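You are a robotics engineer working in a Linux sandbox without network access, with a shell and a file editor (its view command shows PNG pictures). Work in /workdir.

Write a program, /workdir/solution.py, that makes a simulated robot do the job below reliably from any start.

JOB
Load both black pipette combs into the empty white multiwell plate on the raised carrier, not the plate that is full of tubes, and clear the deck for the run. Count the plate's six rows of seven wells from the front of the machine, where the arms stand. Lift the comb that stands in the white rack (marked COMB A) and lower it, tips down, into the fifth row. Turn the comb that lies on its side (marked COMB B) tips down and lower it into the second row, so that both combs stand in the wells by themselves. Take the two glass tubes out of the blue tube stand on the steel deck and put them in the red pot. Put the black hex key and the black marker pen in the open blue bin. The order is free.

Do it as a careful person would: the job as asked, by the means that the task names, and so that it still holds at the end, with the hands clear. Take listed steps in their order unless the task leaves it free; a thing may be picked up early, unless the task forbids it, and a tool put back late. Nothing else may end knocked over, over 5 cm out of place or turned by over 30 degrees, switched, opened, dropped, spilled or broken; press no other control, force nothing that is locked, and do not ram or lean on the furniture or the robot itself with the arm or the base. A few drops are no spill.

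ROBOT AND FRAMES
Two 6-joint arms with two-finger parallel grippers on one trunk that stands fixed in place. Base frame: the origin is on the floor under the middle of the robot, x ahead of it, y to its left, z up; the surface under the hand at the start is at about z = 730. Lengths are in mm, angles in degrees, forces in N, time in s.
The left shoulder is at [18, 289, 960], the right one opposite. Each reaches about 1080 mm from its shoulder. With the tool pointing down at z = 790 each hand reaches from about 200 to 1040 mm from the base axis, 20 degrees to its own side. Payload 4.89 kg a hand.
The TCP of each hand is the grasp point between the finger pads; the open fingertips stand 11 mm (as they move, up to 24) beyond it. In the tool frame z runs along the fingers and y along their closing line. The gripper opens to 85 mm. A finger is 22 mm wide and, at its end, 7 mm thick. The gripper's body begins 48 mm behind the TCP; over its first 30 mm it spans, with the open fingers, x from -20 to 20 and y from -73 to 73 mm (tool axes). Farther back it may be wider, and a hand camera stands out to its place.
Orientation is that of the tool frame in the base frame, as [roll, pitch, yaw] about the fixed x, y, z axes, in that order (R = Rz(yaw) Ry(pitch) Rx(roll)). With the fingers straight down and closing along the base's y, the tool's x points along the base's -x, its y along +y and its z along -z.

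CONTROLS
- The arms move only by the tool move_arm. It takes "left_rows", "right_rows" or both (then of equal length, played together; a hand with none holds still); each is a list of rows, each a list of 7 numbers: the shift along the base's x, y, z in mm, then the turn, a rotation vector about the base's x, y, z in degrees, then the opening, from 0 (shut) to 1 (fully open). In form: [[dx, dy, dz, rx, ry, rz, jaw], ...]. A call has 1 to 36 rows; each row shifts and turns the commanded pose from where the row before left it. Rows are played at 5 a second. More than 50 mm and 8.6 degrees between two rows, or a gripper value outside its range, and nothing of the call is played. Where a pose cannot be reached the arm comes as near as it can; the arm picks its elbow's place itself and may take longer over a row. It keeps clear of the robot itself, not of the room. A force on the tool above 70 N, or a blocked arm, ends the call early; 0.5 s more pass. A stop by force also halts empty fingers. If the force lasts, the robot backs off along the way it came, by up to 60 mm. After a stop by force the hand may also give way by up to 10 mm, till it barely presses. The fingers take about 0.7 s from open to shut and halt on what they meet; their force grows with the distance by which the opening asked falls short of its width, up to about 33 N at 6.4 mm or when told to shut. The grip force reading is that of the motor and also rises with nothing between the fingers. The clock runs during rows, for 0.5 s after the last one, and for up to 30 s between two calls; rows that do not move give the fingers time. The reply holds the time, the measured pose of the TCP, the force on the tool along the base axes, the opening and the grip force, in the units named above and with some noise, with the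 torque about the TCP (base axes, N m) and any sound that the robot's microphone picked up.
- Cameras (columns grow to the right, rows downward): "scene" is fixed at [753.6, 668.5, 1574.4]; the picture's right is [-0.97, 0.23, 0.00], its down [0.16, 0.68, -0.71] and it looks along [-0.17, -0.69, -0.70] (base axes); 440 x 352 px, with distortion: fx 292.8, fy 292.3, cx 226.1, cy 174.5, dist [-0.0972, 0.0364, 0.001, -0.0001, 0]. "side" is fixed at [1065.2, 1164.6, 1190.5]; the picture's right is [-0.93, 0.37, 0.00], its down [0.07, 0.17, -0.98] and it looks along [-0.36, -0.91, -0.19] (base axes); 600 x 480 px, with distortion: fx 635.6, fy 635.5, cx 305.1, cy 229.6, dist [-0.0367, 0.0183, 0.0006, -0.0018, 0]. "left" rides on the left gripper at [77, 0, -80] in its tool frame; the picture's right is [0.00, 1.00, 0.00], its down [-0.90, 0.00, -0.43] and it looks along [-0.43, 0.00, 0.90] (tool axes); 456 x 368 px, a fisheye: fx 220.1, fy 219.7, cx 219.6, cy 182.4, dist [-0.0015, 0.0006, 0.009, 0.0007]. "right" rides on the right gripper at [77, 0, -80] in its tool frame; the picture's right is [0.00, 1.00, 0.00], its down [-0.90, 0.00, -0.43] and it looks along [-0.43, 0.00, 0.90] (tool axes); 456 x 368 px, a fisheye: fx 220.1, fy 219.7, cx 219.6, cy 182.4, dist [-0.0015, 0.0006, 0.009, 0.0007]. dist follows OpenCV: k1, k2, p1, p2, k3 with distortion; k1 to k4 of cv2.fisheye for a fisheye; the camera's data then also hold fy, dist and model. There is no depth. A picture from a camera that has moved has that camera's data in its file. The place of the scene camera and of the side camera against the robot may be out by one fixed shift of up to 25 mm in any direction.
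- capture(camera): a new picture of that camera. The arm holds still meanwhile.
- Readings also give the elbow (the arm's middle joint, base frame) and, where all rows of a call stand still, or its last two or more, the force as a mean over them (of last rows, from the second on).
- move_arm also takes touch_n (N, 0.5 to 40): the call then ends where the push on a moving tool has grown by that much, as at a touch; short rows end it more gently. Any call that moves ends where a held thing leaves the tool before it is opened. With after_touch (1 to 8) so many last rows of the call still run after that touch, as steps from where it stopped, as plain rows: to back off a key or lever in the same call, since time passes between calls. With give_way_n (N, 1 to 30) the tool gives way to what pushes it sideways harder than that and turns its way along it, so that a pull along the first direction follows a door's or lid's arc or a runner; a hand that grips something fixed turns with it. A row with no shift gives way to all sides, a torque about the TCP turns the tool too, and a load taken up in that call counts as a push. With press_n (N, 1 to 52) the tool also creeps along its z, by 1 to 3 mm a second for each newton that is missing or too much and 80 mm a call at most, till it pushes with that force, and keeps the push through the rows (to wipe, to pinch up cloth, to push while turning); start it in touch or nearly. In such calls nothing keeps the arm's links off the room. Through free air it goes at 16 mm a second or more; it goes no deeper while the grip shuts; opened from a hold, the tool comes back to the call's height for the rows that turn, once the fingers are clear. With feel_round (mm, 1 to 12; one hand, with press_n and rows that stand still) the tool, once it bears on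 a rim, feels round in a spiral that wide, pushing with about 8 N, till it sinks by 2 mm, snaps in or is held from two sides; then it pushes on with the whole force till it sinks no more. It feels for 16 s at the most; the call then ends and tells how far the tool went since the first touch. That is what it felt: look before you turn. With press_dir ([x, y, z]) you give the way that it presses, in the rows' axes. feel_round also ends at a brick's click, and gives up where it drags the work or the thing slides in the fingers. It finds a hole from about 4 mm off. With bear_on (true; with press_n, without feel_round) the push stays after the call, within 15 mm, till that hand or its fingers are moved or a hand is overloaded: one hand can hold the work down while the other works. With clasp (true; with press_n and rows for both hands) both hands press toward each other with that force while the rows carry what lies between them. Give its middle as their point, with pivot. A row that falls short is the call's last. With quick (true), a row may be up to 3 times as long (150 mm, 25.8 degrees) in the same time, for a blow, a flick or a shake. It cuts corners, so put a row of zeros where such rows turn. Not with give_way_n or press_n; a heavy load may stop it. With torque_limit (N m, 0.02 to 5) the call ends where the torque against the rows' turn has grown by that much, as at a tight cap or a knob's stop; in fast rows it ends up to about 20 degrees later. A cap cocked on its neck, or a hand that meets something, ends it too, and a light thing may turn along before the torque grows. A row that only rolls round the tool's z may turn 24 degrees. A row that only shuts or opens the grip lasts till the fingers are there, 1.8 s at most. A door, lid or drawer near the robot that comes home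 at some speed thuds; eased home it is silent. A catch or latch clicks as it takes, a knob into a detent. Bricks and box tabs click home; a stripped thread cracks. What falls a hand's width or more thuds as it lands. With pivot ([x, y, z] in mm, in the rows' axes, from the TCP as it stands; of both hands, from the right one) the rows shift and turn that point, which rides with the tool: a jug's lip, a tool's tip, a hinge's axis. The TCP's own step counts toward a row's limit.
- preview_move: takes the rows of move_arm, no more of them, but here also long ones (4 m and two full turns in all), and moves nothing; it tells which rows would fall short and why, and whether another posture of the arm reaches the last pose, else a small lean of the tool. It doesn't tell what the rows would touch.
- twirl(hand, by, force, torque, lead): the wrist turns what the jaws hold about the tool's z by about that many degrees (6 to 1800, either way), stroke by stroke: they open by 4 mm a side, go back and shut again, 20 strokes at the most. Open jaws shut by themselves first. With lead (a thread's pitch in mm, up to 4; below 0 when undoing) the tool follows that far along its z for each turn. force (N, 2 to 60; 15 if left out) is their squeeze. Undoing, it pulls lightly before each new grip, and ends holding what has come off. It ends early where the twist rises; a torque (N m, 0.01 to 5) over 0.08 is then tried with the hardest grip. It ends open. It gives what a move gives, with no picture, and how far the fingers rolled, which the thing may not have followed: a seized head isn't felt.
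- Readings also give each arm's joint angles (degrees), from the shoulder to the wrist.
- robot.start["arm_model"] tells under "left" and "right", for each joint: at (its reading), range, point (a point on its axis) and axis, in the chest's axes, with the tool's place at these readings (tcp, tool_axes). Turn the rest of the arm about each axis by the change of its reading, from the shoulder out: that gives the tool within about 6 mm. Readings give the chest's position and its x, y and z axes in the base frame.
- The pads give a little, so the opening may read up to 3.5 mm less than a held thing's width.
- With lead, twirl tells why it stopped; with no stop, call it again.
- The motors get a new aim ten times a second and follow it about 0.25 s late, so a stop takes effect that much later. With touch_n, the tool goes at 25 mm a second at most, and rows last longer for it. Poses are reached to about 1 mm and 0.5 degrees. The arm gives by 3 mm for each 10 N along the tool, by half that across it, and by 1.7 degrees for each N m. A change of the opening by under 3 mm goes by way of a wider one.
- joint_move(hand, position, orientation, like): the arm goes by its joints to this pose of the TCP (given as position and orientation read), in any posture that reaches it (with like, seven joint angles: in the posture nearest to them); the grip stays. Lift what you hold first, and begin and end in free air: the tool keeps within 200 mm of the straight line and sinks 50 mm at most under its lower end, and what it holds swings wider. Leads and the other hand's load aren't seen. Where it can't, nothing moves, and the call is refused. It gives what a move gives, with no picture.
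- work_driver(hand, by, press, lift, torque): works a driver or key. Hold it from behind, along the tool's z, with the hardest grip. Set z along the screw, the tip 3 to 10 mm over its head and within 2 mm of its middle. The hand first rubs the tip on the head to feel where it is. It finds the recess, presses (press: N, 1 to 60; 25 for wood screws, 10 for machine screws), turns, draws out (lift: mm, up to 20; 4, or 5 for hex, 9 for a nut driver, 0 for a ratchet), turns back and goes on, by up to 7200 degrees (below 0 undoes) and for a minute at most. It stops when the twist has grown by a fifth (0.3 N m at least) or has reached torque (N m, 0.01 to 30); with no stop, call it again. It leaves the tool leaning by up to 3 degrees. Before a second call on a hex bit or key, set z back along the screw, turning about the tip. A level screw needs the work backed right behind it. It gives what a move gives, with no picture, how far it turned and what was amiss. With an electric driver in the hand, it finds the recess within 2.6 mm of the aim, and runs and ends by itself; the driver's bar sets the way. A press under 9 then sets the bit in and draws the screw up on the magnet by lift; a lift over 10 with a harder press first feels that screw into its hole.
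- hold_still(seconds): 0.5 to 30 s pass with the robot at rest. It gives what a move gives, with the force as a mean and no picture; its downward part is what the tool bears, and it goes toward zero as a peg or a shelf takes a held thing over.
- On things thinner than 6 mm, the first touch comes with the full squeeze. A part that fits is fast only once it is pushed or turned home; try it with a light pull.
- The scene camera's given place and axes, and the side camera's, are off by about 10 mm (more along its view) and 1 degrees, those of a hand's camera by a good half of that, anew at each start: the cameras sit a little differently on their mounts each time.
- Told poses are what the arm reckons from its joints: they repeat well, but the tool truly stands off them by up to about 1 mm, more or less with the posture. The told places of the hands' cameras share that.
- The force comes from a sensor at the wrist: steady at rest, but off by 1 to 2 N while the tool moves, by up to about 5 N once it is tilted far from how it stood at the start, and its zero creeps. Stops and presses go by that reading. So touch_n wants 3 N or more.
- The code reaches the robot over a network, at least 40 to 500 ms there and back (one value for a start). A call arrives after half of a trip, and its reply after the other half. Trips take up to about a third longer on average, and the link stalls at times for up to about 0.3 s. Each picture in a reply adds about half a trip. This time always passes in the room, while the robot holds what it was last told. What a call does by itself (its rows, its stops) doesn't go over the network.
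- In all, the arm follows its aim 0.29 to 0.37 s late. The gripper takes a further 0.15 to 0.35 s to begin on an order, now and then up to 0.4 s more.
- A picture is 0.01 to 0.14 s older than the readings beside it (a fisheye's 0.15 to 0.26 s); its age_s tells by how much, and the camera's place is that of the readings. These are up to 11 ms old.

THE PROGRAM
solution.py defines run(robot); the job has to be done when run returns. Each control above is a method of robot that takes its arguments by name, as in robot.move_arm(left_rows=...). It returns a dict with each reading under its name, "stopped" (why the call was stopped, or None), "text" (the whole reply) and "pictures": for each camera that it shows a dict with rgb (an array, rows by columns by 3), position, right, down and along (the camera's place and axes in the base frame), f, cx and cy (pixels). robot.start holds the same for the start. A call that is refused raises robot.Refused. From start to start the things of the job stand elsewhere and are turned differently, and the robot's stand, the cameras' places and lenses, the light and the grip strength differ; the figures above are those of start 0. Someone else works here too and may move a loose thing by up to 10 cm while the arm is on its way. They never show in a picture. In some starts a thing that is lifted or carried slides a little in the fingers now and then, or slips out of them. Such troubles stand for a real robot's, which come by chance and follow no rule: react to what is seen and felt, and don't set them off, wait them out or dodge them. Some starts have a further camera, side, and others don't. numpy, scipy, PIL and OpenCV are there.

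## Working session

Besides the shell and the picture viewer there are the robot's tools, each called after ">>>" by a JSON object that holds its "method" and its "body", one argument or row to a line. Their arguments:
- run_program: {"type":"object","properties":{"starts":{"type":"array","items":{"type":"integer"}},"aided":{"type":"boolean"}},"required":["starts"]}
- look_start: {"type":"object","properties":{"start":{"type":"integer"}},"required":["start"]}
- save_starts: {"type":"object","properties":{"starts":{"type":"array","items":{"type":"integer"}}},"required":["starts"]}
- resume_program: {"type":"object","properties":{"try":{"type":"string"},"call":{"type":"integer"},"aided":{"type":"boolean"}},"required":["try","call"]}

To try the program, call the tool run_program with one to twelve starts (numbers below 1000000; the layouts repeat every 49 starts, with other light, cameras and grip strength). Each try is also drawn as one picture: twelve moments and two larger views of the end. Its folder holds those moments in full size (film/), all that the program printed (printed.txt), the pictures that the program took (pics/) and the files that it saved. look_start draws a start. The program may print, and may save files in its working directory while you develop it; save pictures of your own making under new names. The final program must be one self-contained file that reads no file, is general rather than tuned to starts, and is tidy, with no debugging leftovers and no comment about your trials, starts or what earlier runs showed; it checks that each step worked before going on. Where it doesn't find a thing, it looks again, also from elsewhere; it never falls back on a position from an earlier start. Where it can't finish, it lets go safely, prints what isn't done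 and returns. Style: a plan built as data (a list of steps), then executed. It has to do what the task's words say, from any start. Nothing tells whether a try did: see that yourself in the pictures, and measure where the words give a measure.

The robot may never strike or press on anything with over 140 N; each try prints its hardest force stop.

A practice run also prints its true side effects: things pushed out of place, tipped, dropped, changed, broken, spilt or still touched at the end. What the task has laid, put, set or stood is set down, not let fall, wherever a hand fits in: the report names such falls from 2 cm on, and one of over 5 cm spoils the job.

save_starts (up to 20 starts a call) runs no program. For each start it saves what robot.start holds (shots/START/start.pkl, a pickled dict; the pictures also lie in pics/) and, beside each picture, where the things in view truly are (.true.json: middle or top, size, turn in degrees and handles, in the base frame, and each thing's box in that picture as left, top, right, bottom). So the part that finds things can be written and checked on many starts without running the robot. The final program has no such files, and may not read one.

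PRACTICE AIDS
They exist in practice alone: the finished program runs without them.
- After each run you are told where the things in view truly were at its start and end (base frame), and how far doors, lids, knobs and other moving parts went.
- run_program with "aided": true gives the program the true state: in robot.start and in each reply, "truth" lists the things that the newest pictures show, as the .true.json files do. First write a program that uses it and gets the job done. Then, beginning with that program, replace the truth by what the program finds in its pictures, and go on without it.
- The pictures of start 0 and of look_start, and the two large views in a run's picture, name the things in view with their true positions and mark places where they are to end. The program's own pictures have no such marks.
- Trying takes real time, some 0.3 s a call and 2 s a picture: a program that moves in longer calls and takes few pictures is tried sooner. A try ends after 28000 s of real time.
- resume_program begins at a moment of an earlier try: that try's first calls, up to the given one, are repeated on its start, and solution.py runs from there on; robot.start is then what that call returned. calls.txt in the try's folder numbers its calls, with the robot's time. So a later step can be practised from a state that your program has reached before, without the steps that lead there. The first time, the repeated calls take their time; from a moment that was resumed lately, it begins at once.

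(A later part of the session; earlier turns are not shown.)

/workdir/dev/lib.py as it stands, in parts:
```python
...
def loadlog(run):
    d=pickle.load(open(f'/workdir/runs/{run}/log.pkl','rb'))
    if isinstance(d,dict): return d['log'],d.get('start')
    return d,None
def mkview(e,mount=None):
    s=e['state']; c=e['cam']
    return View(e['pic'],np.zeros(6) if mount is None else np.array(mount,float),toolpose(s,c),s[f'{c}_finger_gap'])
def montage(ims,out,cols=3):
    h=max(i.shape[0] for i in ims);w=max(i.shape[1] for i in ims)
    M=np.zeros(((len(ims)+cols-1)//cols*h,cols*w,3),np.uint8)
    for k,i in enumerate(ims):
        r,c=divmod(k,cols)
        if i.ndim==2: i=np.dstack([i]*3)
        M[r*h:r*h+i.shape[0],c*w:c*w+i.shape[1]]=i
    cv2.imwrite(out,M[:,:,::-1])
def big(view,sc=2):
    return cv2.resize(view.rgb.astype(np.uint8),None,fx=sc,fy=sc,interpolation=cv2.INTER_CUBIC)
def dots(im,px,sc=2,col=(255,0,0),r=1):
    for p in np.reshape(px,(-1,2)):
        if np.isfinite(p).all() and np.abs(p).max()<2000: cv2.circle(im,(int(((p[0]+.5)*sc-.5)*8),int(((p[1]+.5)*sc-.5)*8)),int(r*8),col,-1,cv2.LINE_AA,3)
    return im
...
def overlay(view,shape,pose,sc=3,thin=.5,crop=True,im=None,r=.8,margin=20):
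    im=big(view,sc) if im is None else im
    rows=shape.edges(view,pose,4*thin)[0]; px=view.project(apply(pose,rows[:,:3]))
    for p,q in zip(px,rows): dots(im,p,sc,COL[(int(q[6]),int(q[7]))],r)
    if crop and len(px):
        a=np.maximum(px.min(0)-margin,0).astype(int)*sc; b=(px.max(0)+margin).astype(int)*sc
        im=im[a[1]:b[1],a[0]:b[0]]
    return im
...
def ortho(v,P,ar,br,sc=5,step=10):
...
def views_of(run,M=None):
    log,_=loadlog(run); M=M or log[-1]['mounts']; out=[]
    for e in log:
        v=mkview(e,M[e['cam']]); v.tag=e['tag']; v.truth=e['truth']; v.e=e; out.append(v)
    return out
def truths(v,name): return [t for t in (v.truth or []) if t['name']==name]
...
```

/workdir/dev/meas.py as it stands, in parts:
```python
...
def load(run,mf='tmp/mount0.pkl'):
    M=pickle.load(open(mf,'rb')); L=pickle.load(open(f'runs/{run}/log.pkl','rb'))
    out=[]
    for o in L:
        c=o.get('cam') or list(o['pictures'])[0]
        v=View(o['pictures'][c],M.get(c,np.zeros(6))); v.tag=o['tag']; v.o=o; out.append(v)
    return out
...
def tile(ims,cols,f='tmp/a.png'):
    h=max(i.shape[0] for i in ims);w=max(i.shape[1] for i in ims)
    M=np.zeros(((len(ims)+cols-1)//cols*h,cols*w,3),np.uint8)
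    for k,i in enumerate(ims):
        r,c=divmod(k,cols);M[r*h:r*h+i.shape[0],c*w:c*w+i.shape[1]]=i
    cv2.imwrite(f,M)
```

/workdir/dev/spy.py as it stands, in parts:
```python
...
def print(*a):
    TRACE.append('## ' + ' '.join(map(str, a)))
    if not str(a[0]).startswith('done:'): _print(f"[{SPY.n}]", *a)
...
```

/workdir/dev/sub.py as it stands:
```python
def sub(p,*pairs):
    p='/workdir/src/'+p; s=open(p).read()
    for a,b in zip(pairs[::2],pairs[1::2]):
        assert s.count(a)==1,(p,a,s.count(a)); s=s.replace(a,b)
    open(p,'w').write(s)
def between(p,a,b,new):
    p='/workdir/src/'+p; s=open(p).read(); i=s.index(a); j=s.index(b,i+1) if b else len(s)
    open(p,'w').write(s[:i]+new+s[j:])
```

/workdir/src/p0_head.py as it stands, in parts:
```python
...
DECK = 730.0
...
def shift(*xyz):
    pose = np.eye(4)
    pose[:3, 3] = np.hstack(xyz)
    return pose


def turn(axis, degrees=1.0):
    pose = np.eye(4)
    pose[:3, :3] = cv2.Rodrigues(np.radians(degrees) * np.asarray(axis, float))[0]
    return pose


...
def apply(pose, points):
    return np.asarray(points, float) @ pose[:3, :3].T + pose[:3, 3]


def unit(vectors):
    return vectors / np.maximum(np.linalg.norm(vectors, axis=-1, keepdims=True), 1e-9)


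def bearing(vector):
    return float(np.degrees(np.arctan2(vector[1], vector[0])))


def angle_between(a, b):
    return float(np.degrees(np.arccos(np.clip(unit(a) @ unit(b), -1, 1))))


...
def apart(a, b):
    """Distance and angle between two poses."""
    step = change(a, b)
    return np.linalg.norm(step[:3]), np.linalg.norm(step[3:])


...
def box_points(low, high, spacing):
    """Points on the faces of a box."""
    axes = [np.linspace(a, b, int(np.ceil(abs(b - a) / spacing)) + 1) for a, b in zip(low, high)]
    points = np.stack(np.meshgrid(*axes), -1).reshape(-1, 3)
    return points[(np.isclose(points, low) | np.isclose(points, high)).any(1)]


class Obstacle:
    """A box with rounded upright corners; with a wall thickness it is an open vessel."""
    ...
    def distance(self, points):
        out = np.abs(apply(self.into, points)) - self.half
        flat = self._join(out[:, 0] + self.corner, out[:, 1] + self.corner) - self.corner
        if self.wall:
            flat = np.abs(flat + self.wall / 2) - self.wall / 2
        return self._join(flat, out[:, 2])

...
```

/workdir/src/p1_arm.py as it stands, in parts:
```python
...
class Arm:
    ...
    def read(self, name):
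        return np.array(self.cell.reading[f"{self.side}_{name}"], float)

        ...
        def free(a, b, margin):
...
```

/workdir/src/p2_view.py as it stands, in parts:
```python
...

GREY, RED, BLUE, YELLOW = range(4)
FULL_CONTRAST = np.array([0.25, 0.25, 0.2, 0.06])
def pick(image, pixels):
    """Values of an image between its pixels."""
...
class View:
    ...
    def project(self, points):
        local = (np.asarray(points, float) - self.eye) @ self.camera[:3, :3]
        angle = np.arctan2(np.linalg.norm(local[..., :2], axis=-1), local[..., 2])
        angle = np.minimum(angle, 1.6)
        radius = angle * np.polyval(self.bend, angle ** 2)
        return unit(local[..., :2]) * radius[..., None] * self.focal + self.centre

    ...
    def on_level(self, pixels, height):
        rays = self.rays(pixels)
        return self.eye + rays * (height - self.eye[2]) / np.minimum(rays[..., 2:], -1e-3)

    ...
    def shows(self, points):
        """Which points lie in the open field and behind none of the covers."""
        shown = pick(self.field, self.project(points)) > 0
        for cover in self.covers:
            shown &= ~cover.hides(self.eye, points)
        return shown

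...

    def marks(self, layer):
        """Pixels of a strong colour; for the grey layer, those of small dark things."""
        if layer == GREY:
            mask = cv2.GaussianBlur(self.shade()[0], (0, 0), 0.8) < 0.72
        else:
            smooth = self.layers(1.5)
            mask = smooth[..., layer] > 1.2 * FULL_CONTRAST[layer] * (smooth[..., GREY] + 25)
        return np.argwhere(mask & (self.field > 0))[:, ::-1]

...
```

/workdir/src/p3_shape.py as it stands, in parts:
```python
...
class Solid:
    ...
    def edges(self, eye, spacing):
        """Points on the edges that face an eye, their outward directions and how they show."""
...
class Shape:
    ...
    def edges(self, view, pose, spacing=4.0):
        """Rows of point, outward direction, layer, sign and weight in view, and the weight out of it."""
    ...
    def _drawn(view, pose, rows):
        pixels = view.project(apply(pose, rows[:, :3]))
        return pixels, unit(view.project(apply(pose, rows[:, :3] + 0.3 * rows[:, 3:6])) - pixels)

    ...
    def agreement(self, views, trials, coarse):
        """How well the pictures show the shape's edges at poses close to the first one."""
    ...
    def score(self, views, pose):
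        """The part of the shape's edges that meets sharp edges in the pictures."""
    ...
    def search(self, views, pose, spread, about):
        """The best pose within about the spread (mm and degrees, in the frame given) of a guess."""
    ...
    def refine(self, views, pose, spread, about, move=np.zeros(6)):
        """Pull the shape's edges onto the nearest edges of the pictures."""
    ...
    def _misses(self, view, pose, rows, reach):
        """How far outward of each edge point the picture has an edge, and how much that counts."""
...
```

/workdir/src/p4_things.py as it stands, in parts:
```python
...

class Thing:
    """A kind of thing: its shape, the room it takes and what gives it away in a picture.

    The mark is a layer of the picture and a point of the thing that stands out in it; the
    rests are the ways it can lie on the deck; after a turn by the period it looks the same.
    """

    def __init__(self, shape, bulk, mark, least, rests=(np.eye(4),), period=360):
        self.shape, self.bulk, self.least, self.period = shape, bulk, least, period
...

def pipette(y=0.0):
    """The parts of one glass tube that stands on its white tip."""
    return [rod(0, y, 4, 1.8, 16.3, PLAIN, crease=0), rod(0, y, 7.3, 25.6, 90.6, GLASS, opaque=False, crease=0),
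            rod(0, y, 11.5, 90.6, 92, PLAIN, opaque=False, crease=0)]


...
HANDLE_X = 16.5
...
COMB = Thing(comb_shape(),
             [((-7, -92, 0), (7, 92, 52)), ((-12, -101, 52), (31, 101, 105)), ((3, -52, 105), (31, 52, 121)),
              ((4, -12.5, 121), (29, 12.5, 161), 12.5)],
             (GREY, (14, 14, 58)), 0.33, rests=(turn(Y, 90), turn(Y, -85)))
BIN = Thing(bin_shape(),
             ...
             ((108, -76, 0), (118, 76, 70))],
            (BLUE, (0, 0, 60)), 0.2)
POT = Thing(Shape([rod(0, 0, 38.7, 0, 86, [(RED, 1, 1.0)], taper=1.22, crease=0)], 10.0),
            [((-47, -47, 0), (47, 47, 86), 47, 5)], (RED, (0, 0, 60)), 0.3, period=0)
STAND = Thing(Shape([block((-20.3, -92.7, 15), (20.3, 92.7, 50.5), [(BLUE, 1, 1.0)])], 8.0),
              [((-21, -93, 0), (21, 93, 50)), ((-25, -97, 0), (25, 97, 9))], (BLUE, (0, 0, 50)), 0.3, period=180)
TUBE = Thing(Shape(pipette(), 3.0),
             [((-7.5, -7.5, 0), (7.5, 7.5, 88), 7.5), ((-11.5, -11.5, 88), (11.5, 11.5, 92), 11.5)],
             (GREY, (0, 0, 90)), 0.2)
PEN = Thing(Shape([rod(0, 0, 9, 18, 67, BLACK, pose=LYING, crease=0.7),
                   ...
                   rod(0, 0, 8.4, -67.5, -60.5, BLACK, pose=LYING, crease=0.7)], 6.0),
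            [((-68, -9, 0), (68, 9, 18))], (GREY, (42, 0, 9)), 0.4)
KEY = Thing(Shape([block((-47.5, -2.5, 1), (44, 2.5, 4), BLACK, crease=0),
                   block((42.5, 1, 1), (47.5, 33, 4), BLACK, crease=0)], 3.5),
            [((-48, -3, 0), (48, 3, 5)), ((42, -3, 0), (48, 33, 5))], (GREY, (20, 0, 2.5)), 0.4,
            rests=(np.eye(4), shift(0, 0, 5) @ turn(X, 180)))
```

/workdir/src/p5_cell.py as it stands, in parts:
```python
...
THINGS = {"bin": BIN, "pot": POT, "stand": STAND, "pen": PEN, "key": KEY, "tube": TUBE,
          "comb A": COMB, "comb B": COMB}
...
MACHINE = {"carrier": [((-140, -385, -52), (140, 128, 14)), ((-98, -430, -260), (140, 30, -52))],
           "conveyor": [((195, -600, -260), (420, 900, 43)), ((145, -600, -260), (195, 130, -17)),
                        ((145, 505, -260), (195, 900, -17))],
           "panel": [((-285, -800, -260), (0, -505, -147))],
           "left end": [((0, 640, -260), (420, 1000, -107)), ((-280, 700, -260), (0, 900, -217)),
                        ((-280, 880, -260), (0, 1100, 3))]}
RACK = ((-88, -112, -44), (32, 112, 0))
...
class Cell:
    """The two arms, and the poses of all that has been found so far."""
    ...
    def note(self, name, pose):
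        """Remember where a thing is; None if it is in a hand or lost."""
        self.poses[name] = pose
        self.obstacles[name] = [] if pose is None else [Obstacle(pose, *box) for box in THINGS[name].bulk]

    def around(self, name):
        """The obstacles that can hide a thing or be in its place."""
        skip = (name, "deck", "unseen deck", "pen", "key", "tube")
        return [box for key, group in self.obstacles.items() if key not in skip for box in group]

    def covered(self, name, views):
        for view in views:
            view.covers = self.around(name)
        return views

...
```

View /workdir/tmp/a.png

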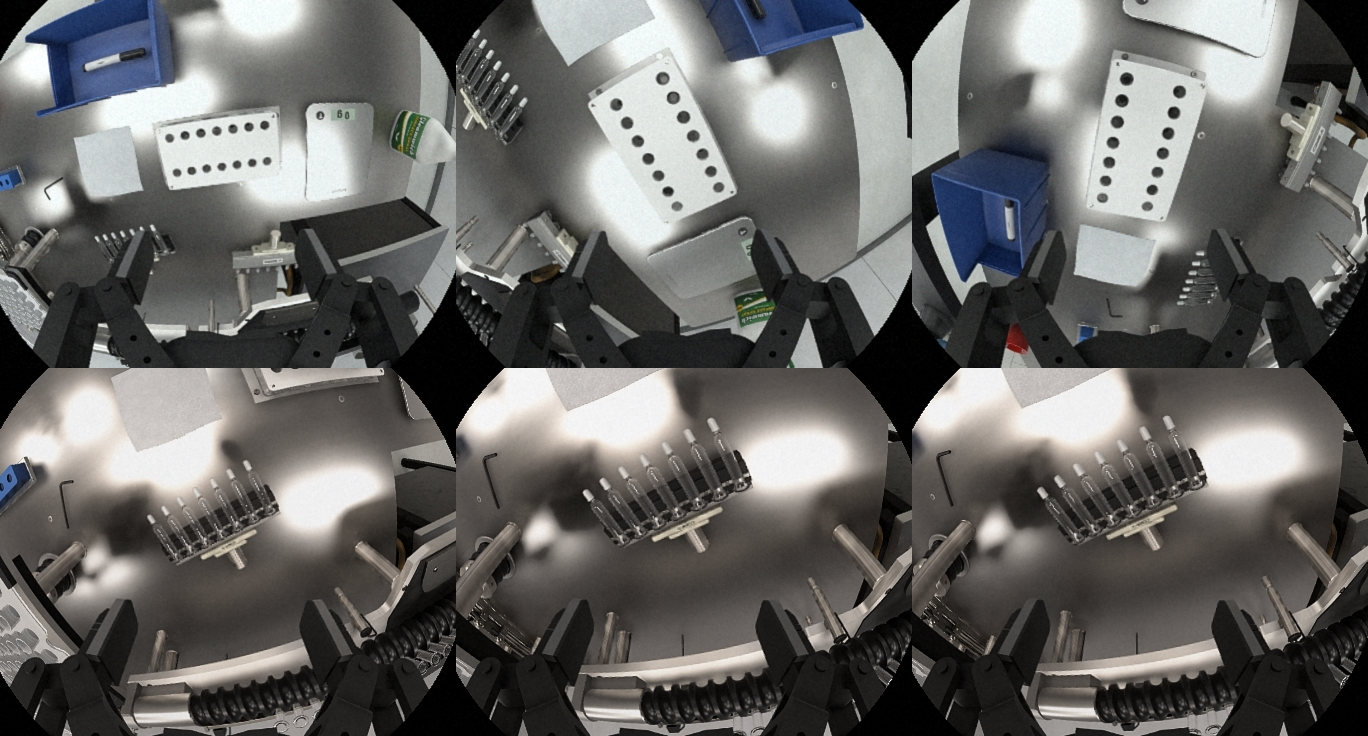

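```bash
cd /workdir && cat > tmp/k1.py <<'E'
exec(open('dev/lib.py').read())
V=views_of('017_start4'); ims=[]
P=shift(965,435,751)@turn(Z,175)@turn(Y,86)@turn(Z,180)@shift(-10,0,-80.5)
print(apply(P,(HANDLE_X,0,140)), P[:3,0])
P=COMB.shape.refine(V[1:4],P,np.array([3,3,3,2,2,2.]),P@shift(10,0,80)); print(apply(P,(10,0,80.5)),angle_between(P[:3,2],Z), apply(P,COMB.shape.corners)[:,2].min())
for r in COMB.rests: print(apply(r,(10,0,80.5)))
for v in V[1:4]:
    print(COMB.shape.score([v],P))
v=V[3]
c=v.project(apply(P,(10,0,80))).astype(int)
def crop(im,sc=3): return im[max(c[1]-70,0)*sc:(c[1]+70)*sc,(c[0]-70)*sc:(c[0]+60)*sc]
ims=[crop(big(v,3)),crop(overlay(v,COMB.shape,P,crop=False)),crop(dots(big(v,3),v.marks(GREY),3,r=1))]
montage(ims,'tmp/a.png',3)
E
python3 tmp/k1.py
```

```text
[906.32 440.13 761.63] [ 0.07 -0.01  1.  ]
[965.12 435.27 751.57] 86.39519190748797 730.6146808402427
[ 80.5   0.  751. ]
[-79.32   0.   752.02]
0.3899571119738701
0.4001279744829712
0.4402501694035991
```

View /workdir/tmp/a.png

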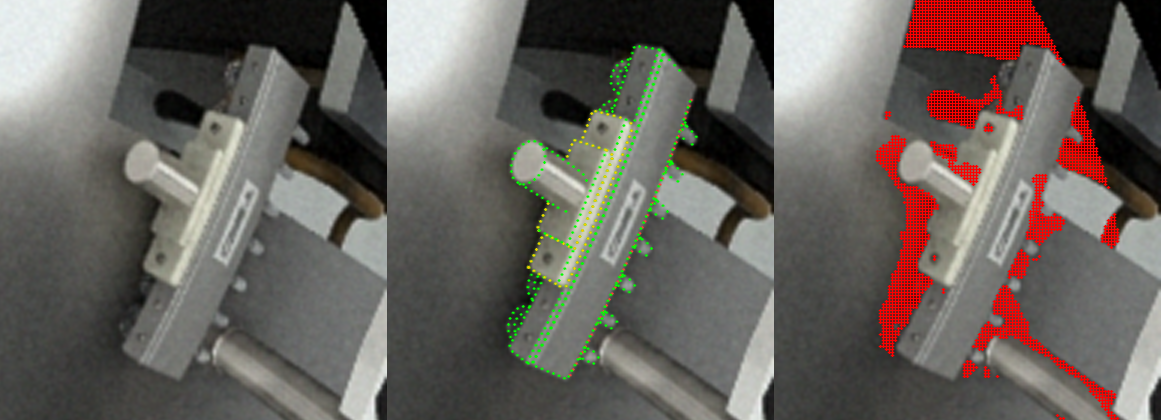

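```bash
cd /workdir && cat > tmp/k1.py <<'E'
exec(open('dev/lib.py').read())
ims=[]
def detail(v):
    g=np.log(v.grey+25); a=cv2.GaussianBlur(g,(0,0),1.0); b=cv2.GaussianBlur(g,(0,0),2.0)
    return np.sqrt(cv2.GaussianBlur((a-b)**2,(0,0),2.0))
for run in ('013_start4','013_start2','013_start8'):
    V=views_of(run); v=[v for v in V if v.tag.endswith('discard_tube/over')][1]
    c=v.project(apply(v.e['poses']['pot'],(0,0,50))).astype(int)
    ims.append(cv2.resize(v.rgb[c[1]-75:c[1]+75,c[0]-75:c[0]+75].astype(np.uint8),(456,368+88),interpolation=cv2.INTER_CUBIC)[44:-44])
for run,k in (('016_start4',4),('016_start4',11),('017_start4',3)):
    v=views_of(run)[k]; d=detail(v); m=np.median(d[v.field>0]); print(m,np.percentile(d[v.field>0],25))
    im=v.rgb.astype(np.uint8).copy(); im[(d>0.012)&(v.field>0),0]=255; im[(d>0.02)&(v.field>0),1]=0; ims.append(im)
montage(ims,'tmp/a.png',3)
E
python3 tmp/k1.py
```

```text
0.0045677284 0.0026974026
0.0047037187 0.0028097387
0.009492097 0.0052153654
```

View /workdir/tmp/a.png

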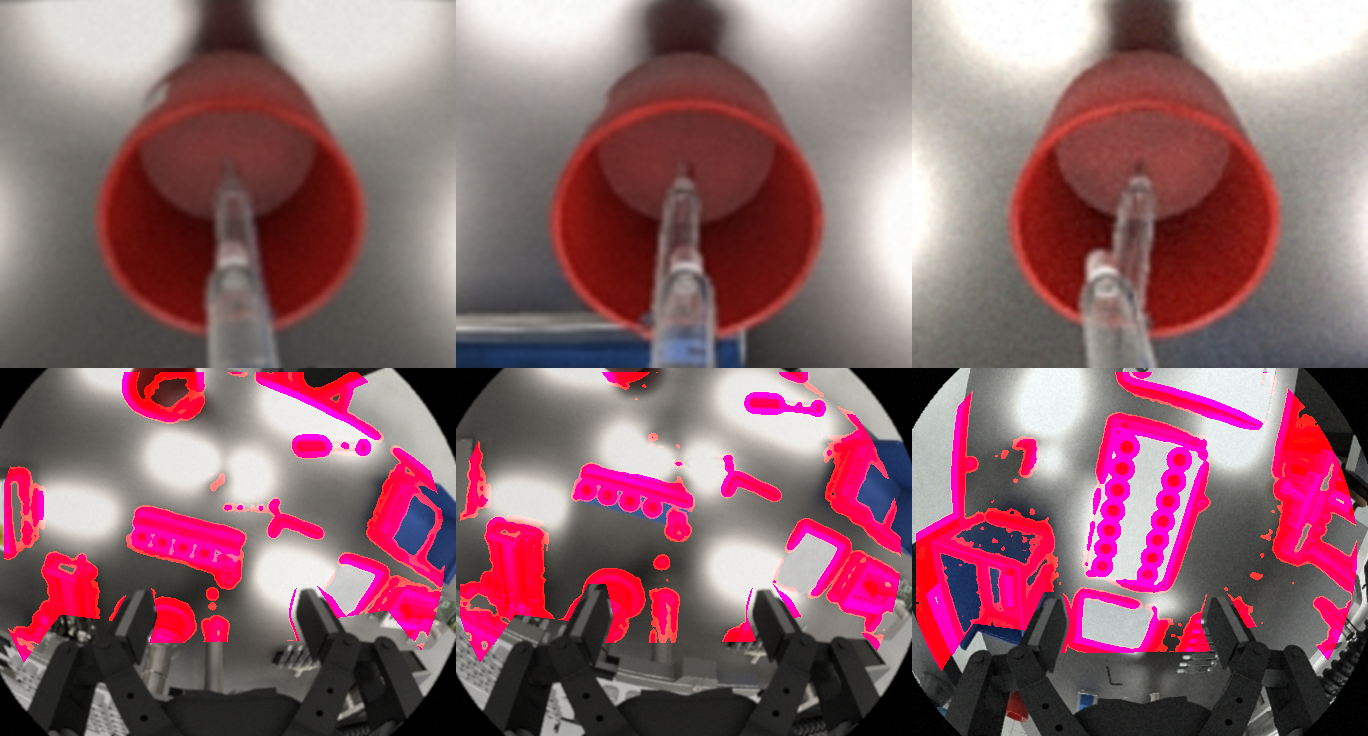

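```bash
cd /workdir && cp -r src tmp/src_c3 && cat > tmp/e.py <<'E'
exec(open('dev/sub.py').read())
sub('p2_view.py','GREY, RED, BLUE, YELLOW = range(4)','GREY, RED, BLUE, YELLOW, DETAIL = range(5)',
'''    def marks(self, layer):
        """Pixels of a strong colour; for the grey layer, those of small dark things."""
        if layer == GREY:
''','''    def detail(self):
        """Where the picture has fine detail, which the bare deck has not."""
        if "detail" not in self._kept:
            fine, coarse = (cv2.GaussianBlur(np.log(self.grey + 25), (0, 0), blur) for blur in (1, 2))
            power = np.sqrt(cv2.GaussianBlur((fine - coarse) ** 2, (0, 0), 2))
            self._kept["detail"] = power > max(0.01, 2.6 * np.percentile(power[self.field > 0], 25))
        return self._kept["detail"]

    def marks(self, layer):
        """Pixels of a strong colour or of fine detail; for the grey layer, those of small dark things."""
        if layer == DETAIL:
            mask = self.detail()
        elif layer == GREY:
''')
between('p4_things.py','class Thing:','def pipette','''class Rest:
    """A way to lie on a level surface, and a point that then stands out in a layer of the picture."""

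    def __init__(self, layer, mark, attitude=np.eye(4)):
        self.layer, self.mark, self.attitude = layer, mark, attitude


class Thing:
    """A kind of thing: its shape, the room it takes, how it can lie, and the least score of a true fit.

    After a turn by the period it looks the same.
    """

    def __init__(self, shape, bulk, rests, least, period=360):
        self.shape, self.bulk, self.rests, self.least, self.period = shape, bulk, rests, least, period
        self.middle = (shape.corners.min(0) + shape.corners.max(0)) / 2
        self.radius = np.linalg.norm(shape.corners - self.middle, axis=1).max()
        self.points = np.vstack([box_points(*box[:2], 14) for box in bulk])

    def lowest(self, pose):
        return apply(pose, self.shape.corners)[:, 2].min()

    def track(self, views, pose, reach=2.0, free=False):
        """(score, pose) of the best fit within some grains of a pose; on the same level unless free."""
        spread = reach * self.shape.grain
        swing = np.degrees(spread / self.radius) if self.period else 0.0
        pose = self.shape.search(views, pose, [spread, spread, spread * free, swing * free, swing * free, swing],
                                 shift(apply(pose, self.middle)))
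        return self.shape.score(views, pose), pose

    def guesses(self, view, rest, level, allowed):
        """Rough (agreement, pose) pairs: the best few for each patch of marks in a picture."""
        step, found = 1.3 * self.shape.grain, []
        lever = np.linalg.norm(self.shape.corners - rest.mark, axis=1).max()
        stride = 30 / np.ceil(30 / np.degrees(1.3 * step / lever))
        fan = sorted(np.arange(stride / 2 - 15, 15, stride), key=abs) if self.period else [0]
        mark = apply(rest.attitude, rest.mark)
        centred = shift(-mark[:2], level - min(self.lowest(rest.attitude), 0)) @ rest.attitude
        spots = view.on_level(view.marks(rest.layer), apply(centred, rest.mark)[2])
        steep = unit(view.eye - spots)[:, 2] > 0.6
        spots = np.unique(np.round(spots[steep & allowed(spots) & view.shows(spots), :2] / step), axis=0)
        patches = np.floor(spots * step / 90)
        for patch in np.unique(patches, axis=0):
            here, best = spots[(patches == patch).all(1)] * step, []
            here = here[np.argsort(np.linalg.norm(here - here.mean(0), axis=1))]
            for yaw in range(0, self.period or 1, 30):
                trials = np.repeat([turn(Z, yaw + more) @ centred for more in fan], len(here), axis=0)
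                trials[:, :2, 3] += np.tile(here, (len(fan), 1))
                value = self.shape.agreement([view], trials, 1.0)
                best.append((value.max(), trials[value.argmax()]))
            found += sorted(best, key=lambda guess: -guess[0])[:4]
        return found

    def fits(self, views, rest, level, allowed, free=False):
        """(score, pose) of the best few fits anywhere in the pictures that is allowed."""
        def showing(pose):
            return [view for view in views if view.shows(apply(pose, [rest.mark]))[0]]

        guesses = [(value + self.shape.agreement(showing(pose), pose[None], 1.0)[0], pose)
                   for view in views for value, pose in self.guesses(view, rest, level, allowed)
                   if showing(pose) and allowed(apply(pose, self.points)).mean() > 0.85]
        tried = []
        for _, pose in sorted(guesses, key=lambda guess: -guess[0]):
            if len(tried) < 8 and all(np.any(np.greater(apart(pose, other), (self.shape.grain, 10)))
                                      for other in tried):
                tried.append(pose)
        return [self.track(showing(pose), pose, 1.2, free) for pose in tried]


''')
sub('p4_things.py','(GREY, (14, 14, 58)), 0.33, rests=(turn(Y, 90), turn(Y, -85)))','[Rest(GREY, (14, 14, 58), turn(Y, 90)), Rest(DETAIL, (30, 0, 108), turn(Y, -86))], 0.33)',
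'(BLUE, (0, 0, 60)), 0.2)','[Rest(BLUE, (0, 0, 60))], 0.2)','(RED, (0, 0, 60)), 0.3','[Rest(RED, (0, 0, 60))], 0.3',
'(BLUE, (0, 0, 50)), 0.3','[Rest(BLUE, (0, 0, 50))], 0.3','(GREY, (0, 0, 90)), 0.2)','[Rest(DETAIL, (0, 0, 90), turn(Y, 86))], 0.2)',
'(GREY, (42, 0, 9)), 0.4)','[Rest(GREY, (42, 0, 9))], 0.4)',
''', (GREY, (20, 0, 2.5)), 0.4,
            rests=(np.eye(4), shift(0, 0, 5) @ turn(X, 180)))''',''',
            [Rest(GREY, (20, 0, 2.5), shift(0, 0, 2.5) @ turn(X, roll) @ shift(0, 0, -2.5)) for roll in (0, 180)], 0.4)''')
E
python3 tmp/e.py && cat >> dev/lib.py <<'E'
class FakeRobot:
    def __init__(s,start): s.start=start
def cell_at(run,k):
    log,start=loadlog(run); e=log[k]
    if 'arm_model' not in start: start=loadlog('013_start4')[1]
    c=Cell(FakeRobot({**start,**e['state']})); c.plate,c.rack=e['plate'],e['rack']
    for n in('unseen deck','unseen machine'): c.obstacles.pop(n,None)
    c.obstacles.update({n:[Obstacle(c.plate,*b) for b in bs] for n,bs in MACHINE.items()}); c.obstacles['rack']=[Obstacle(c.rack,*RACK)]
    for n,p in e['poses'].items(): c.note(n,p)
    for a in (c.left,c.right): a.mount=e['mounts'][a.side]
    return c
E
cat > dev/fp.py <<'E'
exec(open('dev/lib.py').read())
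name=sys.argv[1]; th=THINGS[name]; TR={'key':'hex key','pen':'marker pen','tube':'glass tube'}[name]; MID={'key':(0,15.5,2.5),'pen':(0,0,9),'tube':(0,0,46)}[name]
out=[]
for run in sys.argv[2:]:
    V=views_of(run); last=max(k for k,v in enumerate(V) if v.e['poses'].get('stand') is not None)
    for k,v in enumerate(V):
        if not ((v.tag.endswith('look_at') or v.tag.endswith('stow/approach')) and v.eye[2]<1200 and 'bin' not in v.tag and 'row' not in v.tag and 'find_rack' not in v.tag): continue
        c=cell_at(run,k if v.e['poses'].get('stand') is not None else k+4)
        def allowed(p):
            room=np.min([b.distance(p) for b in c.around(name)],axis=0); return (room>-2)&(p[:,0]>200)&(np.hypot(p[:,0],p[:,1])<1150)
        c.covered(name,[v]); t0=time.time()
        F=[f for r in th.rests for f in th.fits([v],r,DECK,allowed)]
        T=[t['centre'] for t in truths(v,TR) if t['centre'][2]<745]
        for s,p in F:
            err=min([np.linalg.norm(apply(p,MID)-t) for t in T]+[999])
            out.append((run,k,s,err,p,np.linalg.norm(v.eye-apply(p,MID)),v.covers))
        if T and not any(o[3]<5 for o in out if o[:2]==(run,k)): print(run,k,'missed',v.tag[-30:],int(np.linalg.norm(v.eye-T[0])),v.shows(np.array(T,float)),'%.0fs'%(time.time()-t0))
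pickle.dump([o[:6] for o in out],open(f'tmp/fp_{name}.pkl','wb'))
E
(python3 dev/fp.py tube 016_start4 013_start7 > tmp/o1 2>&1; python3 dev/fp.py pen 013_start1 013_start7 013_start2 >> tmp/o1 2>&1) & python3 dev/fp.py key 013_start1 013_start2 013_start7 013_start8 015_start4 > tmp/o2 2>&1; wait; cat tmp/o1; echo; cat tmp/o2
```

```text
Traceback (most recent call last):
  File "/workdir/dev/fp.py", line 12, in <module>
    F=[f for r in th.rests for f in th.fits([v],r,DECK,allowed)]
                                    ~~~~~~~^^^^^^^^^^^^^^^^^^^^
  File "/workdir/src/p4_things.py", line 64, in fits
    for view in views for value, pose in self.guesses(view, rest, level, allowed)
                                         ~~~~~~~~~~~~^^^^^^^^^^^^^^^^^^^^^^^^^^^^
  File "/workdir/src/p4_things.py", line 45, in guesses
    spots = np.unique(np.round(spots[steep & allowed(spots) & view.shows(spots), :2] / step), axis=0)
                                                              ~~~~~~~~~~^^^^^^^
  File "/workdir/src/p2_view.py", line 84, in shows
    shown = pick(self.field, self.project(points)) > 0
            ~~~~^^^^^^^^^^^^^^^^^^^^^^^^^^^^^^^^^^
  File "/workdir/src/p2_view.py", line 13, in pick
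    values = cv2.remap(image, pixels.reshape(-1, pixels.shape[-2], 2), None, cv2.INTER_LINEAR,
cv2.error: OpenCV(4.12.0) /io/opencv/modules/imgproc/src/imgwarp.cpp:1713: error: (-215:Assertion failed) dst.cols < SHRT_MAX && dst.rows < SHRT_MAX && src.cols < SHRT_MAX && src.rows < SHRT_MAX in function 'remap'

013_start1 22 missed /tubes_in_stand/locate/look_at 446 [ True] 1s
013_start1 27 missed /tubes_in_stand/locate/look_at 423 [ True] 1s
013_start1 44 missed comb/take_lying/locate/look_at 490 [False] 1s
013_start1 46 missed comb/take_lying/locate/look_at 448 [False] 1s
013_start7 20 missed _plain_run/survey/look_at 477 [False] 1s
013_start7 21 missed _plain_run/survey/look_at 475 [False] 1s
013_start7 32 missed _plain_run/stow/locate/look_at 341 [False] 1s
013_start7 33 missed _plain_run/stow/approach 254 [False] 1s
013_start7 34 missed _plain_run/stow/locate/look_at 341 [False] 1s
013_start7 35 missed _plain_run/stow/approach 253 [False] 1s
013_start7 42 missed comb/take_lying/locate/look_at 492 [False] 1s
013_start7 44 missed comb/take_lying/locate/look_at 453 [False] 1s
013_start2 21 missed _plain_run/survey/look_at 450 [ True] 1s
013_start2 27 missed /tubes_in_stand/locate/look_at 428 [ True] 1s
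013_start2 33 missed _plain_run/stow/approach 280 [False] 1s
013_start2 37 missed _plain_run/stow/approach 213 [ True] 1s

013_start1 44 missed comb/take_lying/locate/look_at 573 [False] 1s
013_start1 46 missed comb/take_lying/locate/look_at 560 [False] 2s
013_start2 36 missed _plain_run/stow/locate/look_at 449 [False] 2s
013_start2 37 missed _plain_run/stow/approach 283 [False] 2s
013_start2 45 missed comb/take_lying/locate/look_at 594 [False] 2s
013_start2 46 missed comb/take_lying/locate/look_at 421 [False] 3s
013_start2 47 missed comb/take_lying/locate/look_at 522 [False] 1s
013_start2 49 missed comb/take_lying/locate/look_at 481 [False] 2s
013_start7 36 missed _plain_run/stow/locate/look_at 423 [False] 2s
013_start7 37 missed _plain_run/stow/approach 374 [False] 2s
013_start8 22 missed /tubes_in_stand/locate/look_at 398 [False] 2s
013_start8 36 missed _plain_run/stow/locate/look_at 418 [False] 2s
013_start8 37 missed _plain_run/stow/approach 368 [False] 2s
013_start8 45 missed comb/take_lying/locate/look_at 435 [False] 1s
013_start8 47 missed comb/take_lying/locate/look_at 451 [False] 2s
```

```bash
cd /workdir && cat > tmp/e.py <<'E'
exec(open('dev/sub.py').read())
between('p2_view.py','def pick','class View','''def pick(image, pixels):
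    """Values of an image between its pixels."""
    count = int(np.prod(pixels.shape[:-1]))
    sheet = np.zeros((count // 256 + 1, 256, 2), np.float32)
    sheet.reshape(-1, 2)[:count] = pixels.reshape(-1, 2)
    values = cv2.remap(image, sheet, None, cv2.INTER_LINEAR, borderMode=cv2.BORDER_REPLICATE)
    return values.reshape((-1,) + image.shape[2:])[:count].reshape(pixels.shape[:-1] + image.shape[2:])


''')
E
python3 tmp/e.py; python3 dev/fp.py tube 016_start4 013_start7 2>&1 | tail -5
cat > dev/fp2.py <<'E'
exec(open('dev/lib.py').read())
VV={}
def feats(th,v,p):
    rows,un=th.shape.edges(v,p,3)
    if len(rows)<5: return 0,0,0
    m,w=th.shape._misses(v,p,rows,2.5); val=w*np.exp(-.5*(m/1.2)**2)
    px,ow=th.shape._drawn(v,p,rows)
    ring=px+7*ow; hull=np.zeros(v.grey.shape,np.uint8)
    for part in th.shape.parts: cv2.fillConvexPoly(hull,cv2.convexHull(v.project(apply(p,part.corners)).astype(np.int32)),1)
    d=cv2.distanceTransform(1-hull,cv2.DIST_L2,3); band=(d>6)&(d<10)&(v.field>0)
    smooth=1-v.detail()[band].mean()
    # weakest side
    o=rows[:,3:6]@p[:3,:3].T; a=np.round((np.degrees(np.arctan2(o[:,1],o[:,0]))-bearing(p[:3,0] if abs(p[2,0])<.5 else p[:3,2]))/90)%4
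    g=[val[a==k].sum()/rows[a==k,8].sum() for k in range(4) if (a==k).sum()>=4]
    return smooth,min(g+[1]),un/(un+rows[:,8].sum())
for name in sys.argv[1:]:
    th=THINGS[name]; R=[]
    for run,k,s,err,p,dist in pickle.load(open(f'tmp/fp_{name}.pkl','rb')):
        if run not in VV: VV[run]=views_of(run)
        v=VV[run][k]
        if s>th.least*.9: R.append((s,*feats(th,v,p),err,dist,run[-6:],k,apply(p,th.middle)[:2].astype(int).tolist()))
    T=np.array([r[:4] for r in R if r[4]<4]); print(name,'true',len(T)); print(np.percentile(T,[0,5,25,50],axis=0).T)
    F=[r for r in R if r[4]>60]; print('false',len(F))
    for r in sorted(F,key=lambda r:-r[0]*(.2+r[1]))[:9]: print('  %.2f smooth %.2f weak %.2f unseen %.2f'%r[:4],int(r[5]),*r[6:])
E
python3 dev/fp2.py key pen tube
```

```text
016_start4 6 missed body/shots/look_at 251 [ True] 3s
016_start4 7 missed /tubes_in_stand/locate/look_at 368 [ True] 4s
016_start4 11 missed body/shots/look_at 368 [ True] 5s
016_start4 12 missed body/shots/look_at 258 [ True] 2s
016_start4 13 missed body/shots/look_at 311 [ True] 3s
key true 67
[[0.41 0.45 0.56 0.73]
 [0.41 0.43 0.68 0.77]
 [0.   0.01 0.12 0.59]
 [0.   0.   0.   0.  ]]
false 132
  0.51 smooth 0.70 weak 0.02 unseen 0.00 496 start2 19 [610, -44]
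  0.51 smooth 0.65 weak 0.89 unseen 0.50 638 start8 21 [427, 557]
  0.51 smooth 0.62 weak 0.14 unseen 0.00 432 start1 20 [483, -32]
  0.49 smooth 0.60 weak 0.12 unseen 0.00 494 start7 18 [341, -160]
  0.41 smooth 0.75 weak 0.03 unseen 0.07 406 start7 32 [543, 153]
  0.50 smooth 0.55 weak 0.73 unseen 0.65 634 start8 21 [429, 551]
  0.52 smooth 0.51 weak 0.87 unseen 0.72 533 start1 22 [800, -25]
  0.39 smooth 0.76 weak 0.03 unseen 0.00 407 start7 34 [543, 153]
  0.44 smooth 0.62 weak 0.02 unseen 0.00 493 start7 18 [343, -162]
pen true 30
[[0.51 0.54 0.65 0.7 ]
 [0.43 0.46 0.56 0.67]
 [0.26 0.27 0.47 0.56]
 [0.   0.   0.   0.  ]]
false 26
  0.46 smooth 0.80 weak 0.33 unseen 0.00 450 start1 19 [545, -57]
  0.43 smooth 0.81 weak 0.33 unseen 0.00 502 start2 19 [653, -89]
  0.40 smooth 0.79 weak 0.07 unseen 0.00 410 start1 20 [540, -59]
  0.47 smooth 0.58 weak 0.58 unseen 0.61 677 start2 19 [876, 5]
  0.37 smooth 0.72 weak 0.21 unseen 0.00 437 start1 21 [544, -63]
  0.37 smooth 0.69 weak 0.02 unseen 0.00 518 start1 20 [308, 43]
  0.37 smooth 0.66 weak 0.32 unseen 0.48 663 start2 19 [860, -1]
  0.48 smooth 0.43 weak 0.03 unseen 0.00 436 start2 18 [234, -285]
  0.36 smooth 0.59 weak 0.01 unseen 0.28 266 start7 37 [406, -197]
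tube true 0Traceback (most recent call last):
  File "/workdir/dev/fp2.py", line 22, in <module>
    T=np.array([r[:4] for r in R if r[4]<4]); print(name,'true',len(T)); print(np.percentile(T,[0,5,25,50],axis=0).T)
                                                                               ~~~~~~~~~~~~~^^^^^^^^^^^^^^^^^^^^^^
    return _quantile_unchecked(
        a, q, axis, out, overwrite_input, method, keepdims, weights)
    return _ureduce(a,
                    func=_quantile_ureduce_func,
    ...<5 lines>...
                    overwrite_input=overwrite_input,
                    method=method)
    r = func(a, **kwargs)
    result = _quantile(arr,
                       quantiles=q,
    ...<2 lines>...
                       out=out,
                       weights=wgt)
    slices_having_nans = np.isnan(arr[-1, ...])
                                  ~~~^^^^^^^^^
IndexError: index -1 is out of bounds for axis 0 with size 0
```

```bash
cd /workdir && cat > tmp/k1.py <<'E'
exec(open('dev/lib.py').read())
V=views_of('016_start4'); ims=[]; ks=[4,5,6,11,12,13]
print([t for t in truths(V[5],'glass tube') if t['centre'][2]<745])
best=None
for yaw in range(0,360,15):
    P=shift(562,-218,738)@turn(Z,yaw)@turn(Y,86)@shift(0,0,-46)
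    s,P=TUBE.track([V[k] for k in ks],P,1.2)
    if best is None or s>best[0]: best=s,P
s,P=best; print(s,apply(P,(0,0,46)),bearing(P[:3,2]),TUBE.lowest(P)); pickle.dump(P,open('tmp/tubeP.pkl','wb'))
G=shift(apply(P,(0,0,46)))@turn(Z,bearing(P[:3,2]))
for k in ks:
    v=V[k]; print('%.2f'%TUBE.shape.score([v],P),end=' ')
    ims.append(ortho(v,G,(-65,65),(-25,25),3.5,200))
for k in ks:
    v=V[k]; v2=mkview(v.e,v.e['mounts']['right'])
    g=np.log(v.grey+25); hp=cv2.GaussianBlur(g,(0,0),.7)-cv2.GaussianBlur(g,(0,0),2.0)
    v2.rgb=np.dstack([128+hp*1500]*3).astype(np.float32); ims.append(ortho(v2,G,(-65,65),(-25,25),3.5,200))
montage(ims,'tmp/a.png',3)
E
python3 tmp/k1.py
```

```text
[{'name': 'glass tube', 'centre': [562.0, -218.0, 738.0], 'size': [23.0, 23.0, 92.0], 'yaw': -150.0, 'tilt': 86, 'foot_top_z': [721.0, 756.0]}]
0.15994862195915757 [ 562.73 -217.4   738.  ] 107.92109408623834 729.2947503798397
0.10 0.12 0.20 0.10 0.24 0.14 
```

View /workdir/tmp/a.png

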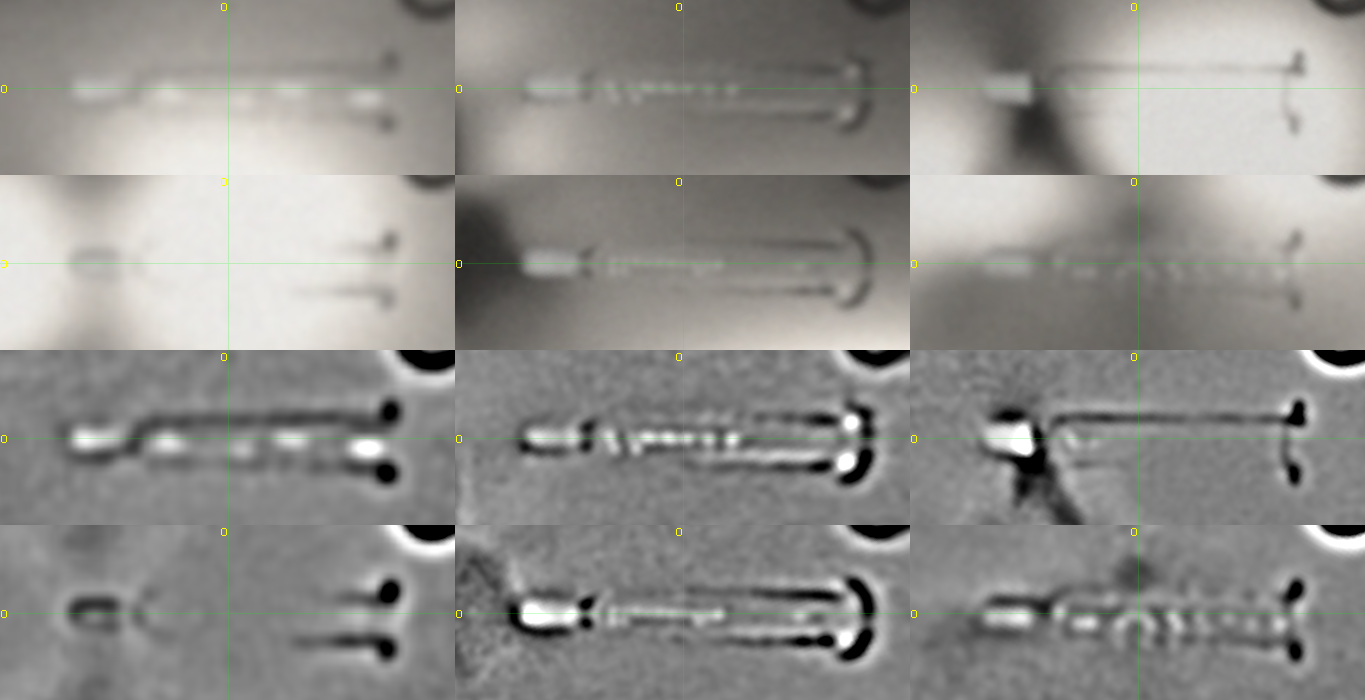

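```bash
cd /workdir && cat > tmp/k2.py <<'E'
exec(open('dev/lib.py').read())
def fine(v):
    g=np.log(v.grey+25); return np.tanh((cv2.GaussianBlur(g,(0,0),.8)-cv2.GaussianBlur(g,(0,0),2.2))/CL)
CL=.03
def lying_tube(views,middle,half=200,step=1.25):
    axis=np.arange(-half,half+.1,step); xs,ys=np.meshgrid(axis+middle[0],axis+middle[1])
    pts=np.dstack([xs,ys,xs*0+DECK+8]).reshape(-1,3); total,count=0,0
    for v in views:
        shown=v.shows(pts)&(unit(v.eye-pts)[:,2]>.6); total=total+pick(fine(v),v.project(pts))*shown; count=count+shown
    sheet=(total/np.maximum(count,1)).reshape(xs.shape).astype(np.float32)
    blind=(count==0).reshape(xs.shape)
    best=[]
    gx,gy=np.meshgrid(*[np.arange(-48,49)*step]*2)
    for yaw in range(0,360,3):
        c,s=np.cos(np.radians(yaw)),np.sin(np.radians(yaw)); a,b=gx*c+gy*s+46,np.abs(gy*c-gx*s)
        T=TIP*((a>2)&(a<16)&(b<4))+CEN*((a>24)&(a<80)&(b<2))-WALL*((a>24)&(a<90)&(b>5.5)&(b<8))-FL*((a>89)&(a<94)&(b>7)&(b<12))-.3*((a>90)&(a<94)&(b<7))
        T=T.astype(np.float32); T=cv2.GaussianBlur(T,(0,0),1.0)-cv2.GaussianBlur(T,(0,0),2.6)
        W=((a>-8)&(a<100)&(b<17)).astype(np.float32); T*=W
        ncc=cv2.filter2D(sheet,-1,T/np.linalg.norm(T))/np.sqrt(cv2.filter2D(sheet**2+.004+.1*blind.astype(np.float32),-1,W).clip(1e-6))
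        k=np.unravel_index(ncc.argmax(),ncc.shape); best.append((float(ncc.max()),xs[k],ys[k],yaw))
    return sorted(best,reverse=True)
TIP,CEN,WALL,FL=1.2,.4,.6,1.5
V=views_of('016_start4'); c=cell_at('016_start4',4); c.covered('tube',V)
for ks in ([4],[5],[6],[7],[11],[12],[13],[4,5,6],[11,12,13],[7,11],[5,6]):
    t=time.time(); B=lying_tube([V[k] for k in ks],(580,-266)); tr=[b for b in B if np.hypot(b[1]-562.7,b[2]+217.4)<5 and abs(b[3]-108)<8]; fa=[b for b in B if np.hypot(b[1]-562.7,b[2]+217.4)>40]; fl=[b for b in B if np.hypot(b[1]-562.7,b[2]+217.4)<40 and abs(b[3]-288)<20]
    print(ks,np.array(tr[:1]),'false',np.array(fa[0]),'flip',np.array(fl[:1])[:,:1] if fl else '','%.1f'%(time.time()-t))
E
python3 tmp/k2.py
```

```text
[4] [[   0.64  561.25 -217.25  108.  ]] false [   0.44  622.5  -286.    273.  ] flip [[0.44]] 1.2
[5] [[   0.31  562.5  -217.25  111.  ]] false [   0.44  562.5  -118.5   270.  ] flip [[0.27]] 1.2
[6] [[   0.5  562.5 -218.5  108. ]] false [   0.47  561.25 -112.25  267.  ] flip [[0.31]] 1.2
[7] [[   0.46  562.5  -214.75  114.  ]] false [   0.41  561.25 -112.25  267.  ] flip [[0.44]] 1.2
[11] [[   0.29  558.75 -217.25  105.  ]] false [   0.44  561.25 -113.5   270.  ] flip [[0.25]] 1.1
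[12] [[   0.44  560.   -213.5   108.  ]] false [   0.41  576.25 -117.25  267.  ] flip [[0.35]] 1.2
[13] [[   0.37  561.25 -218.5   108.  ]] false [   0.51  562.5  -111.    267.  ] flip  1.2
[4, 5, 6] [[   0.62  561.25 -217.25  108.  ]] false [  0.45 575.   -93.5   87.  ] flip [[0.39]] 1.9
[11, 12, 13] [[   0.48  561.25 -217.25  108.  ]] false [   0.45  562.5  -112.25  267.  ] flip [[0.3]] 1.8
[7, 11] [[   0.43  563.75 -214.75  114.  ]] false [   0.44  561.25 -112.25  267.  ] flip [[0.4]] 1.5
[5, 6] [[   0.51  562.5  -218.5   111.  ]] false [   0.47  561.25 -112.25  267.  ] flip [[0.31]] 1.5
```

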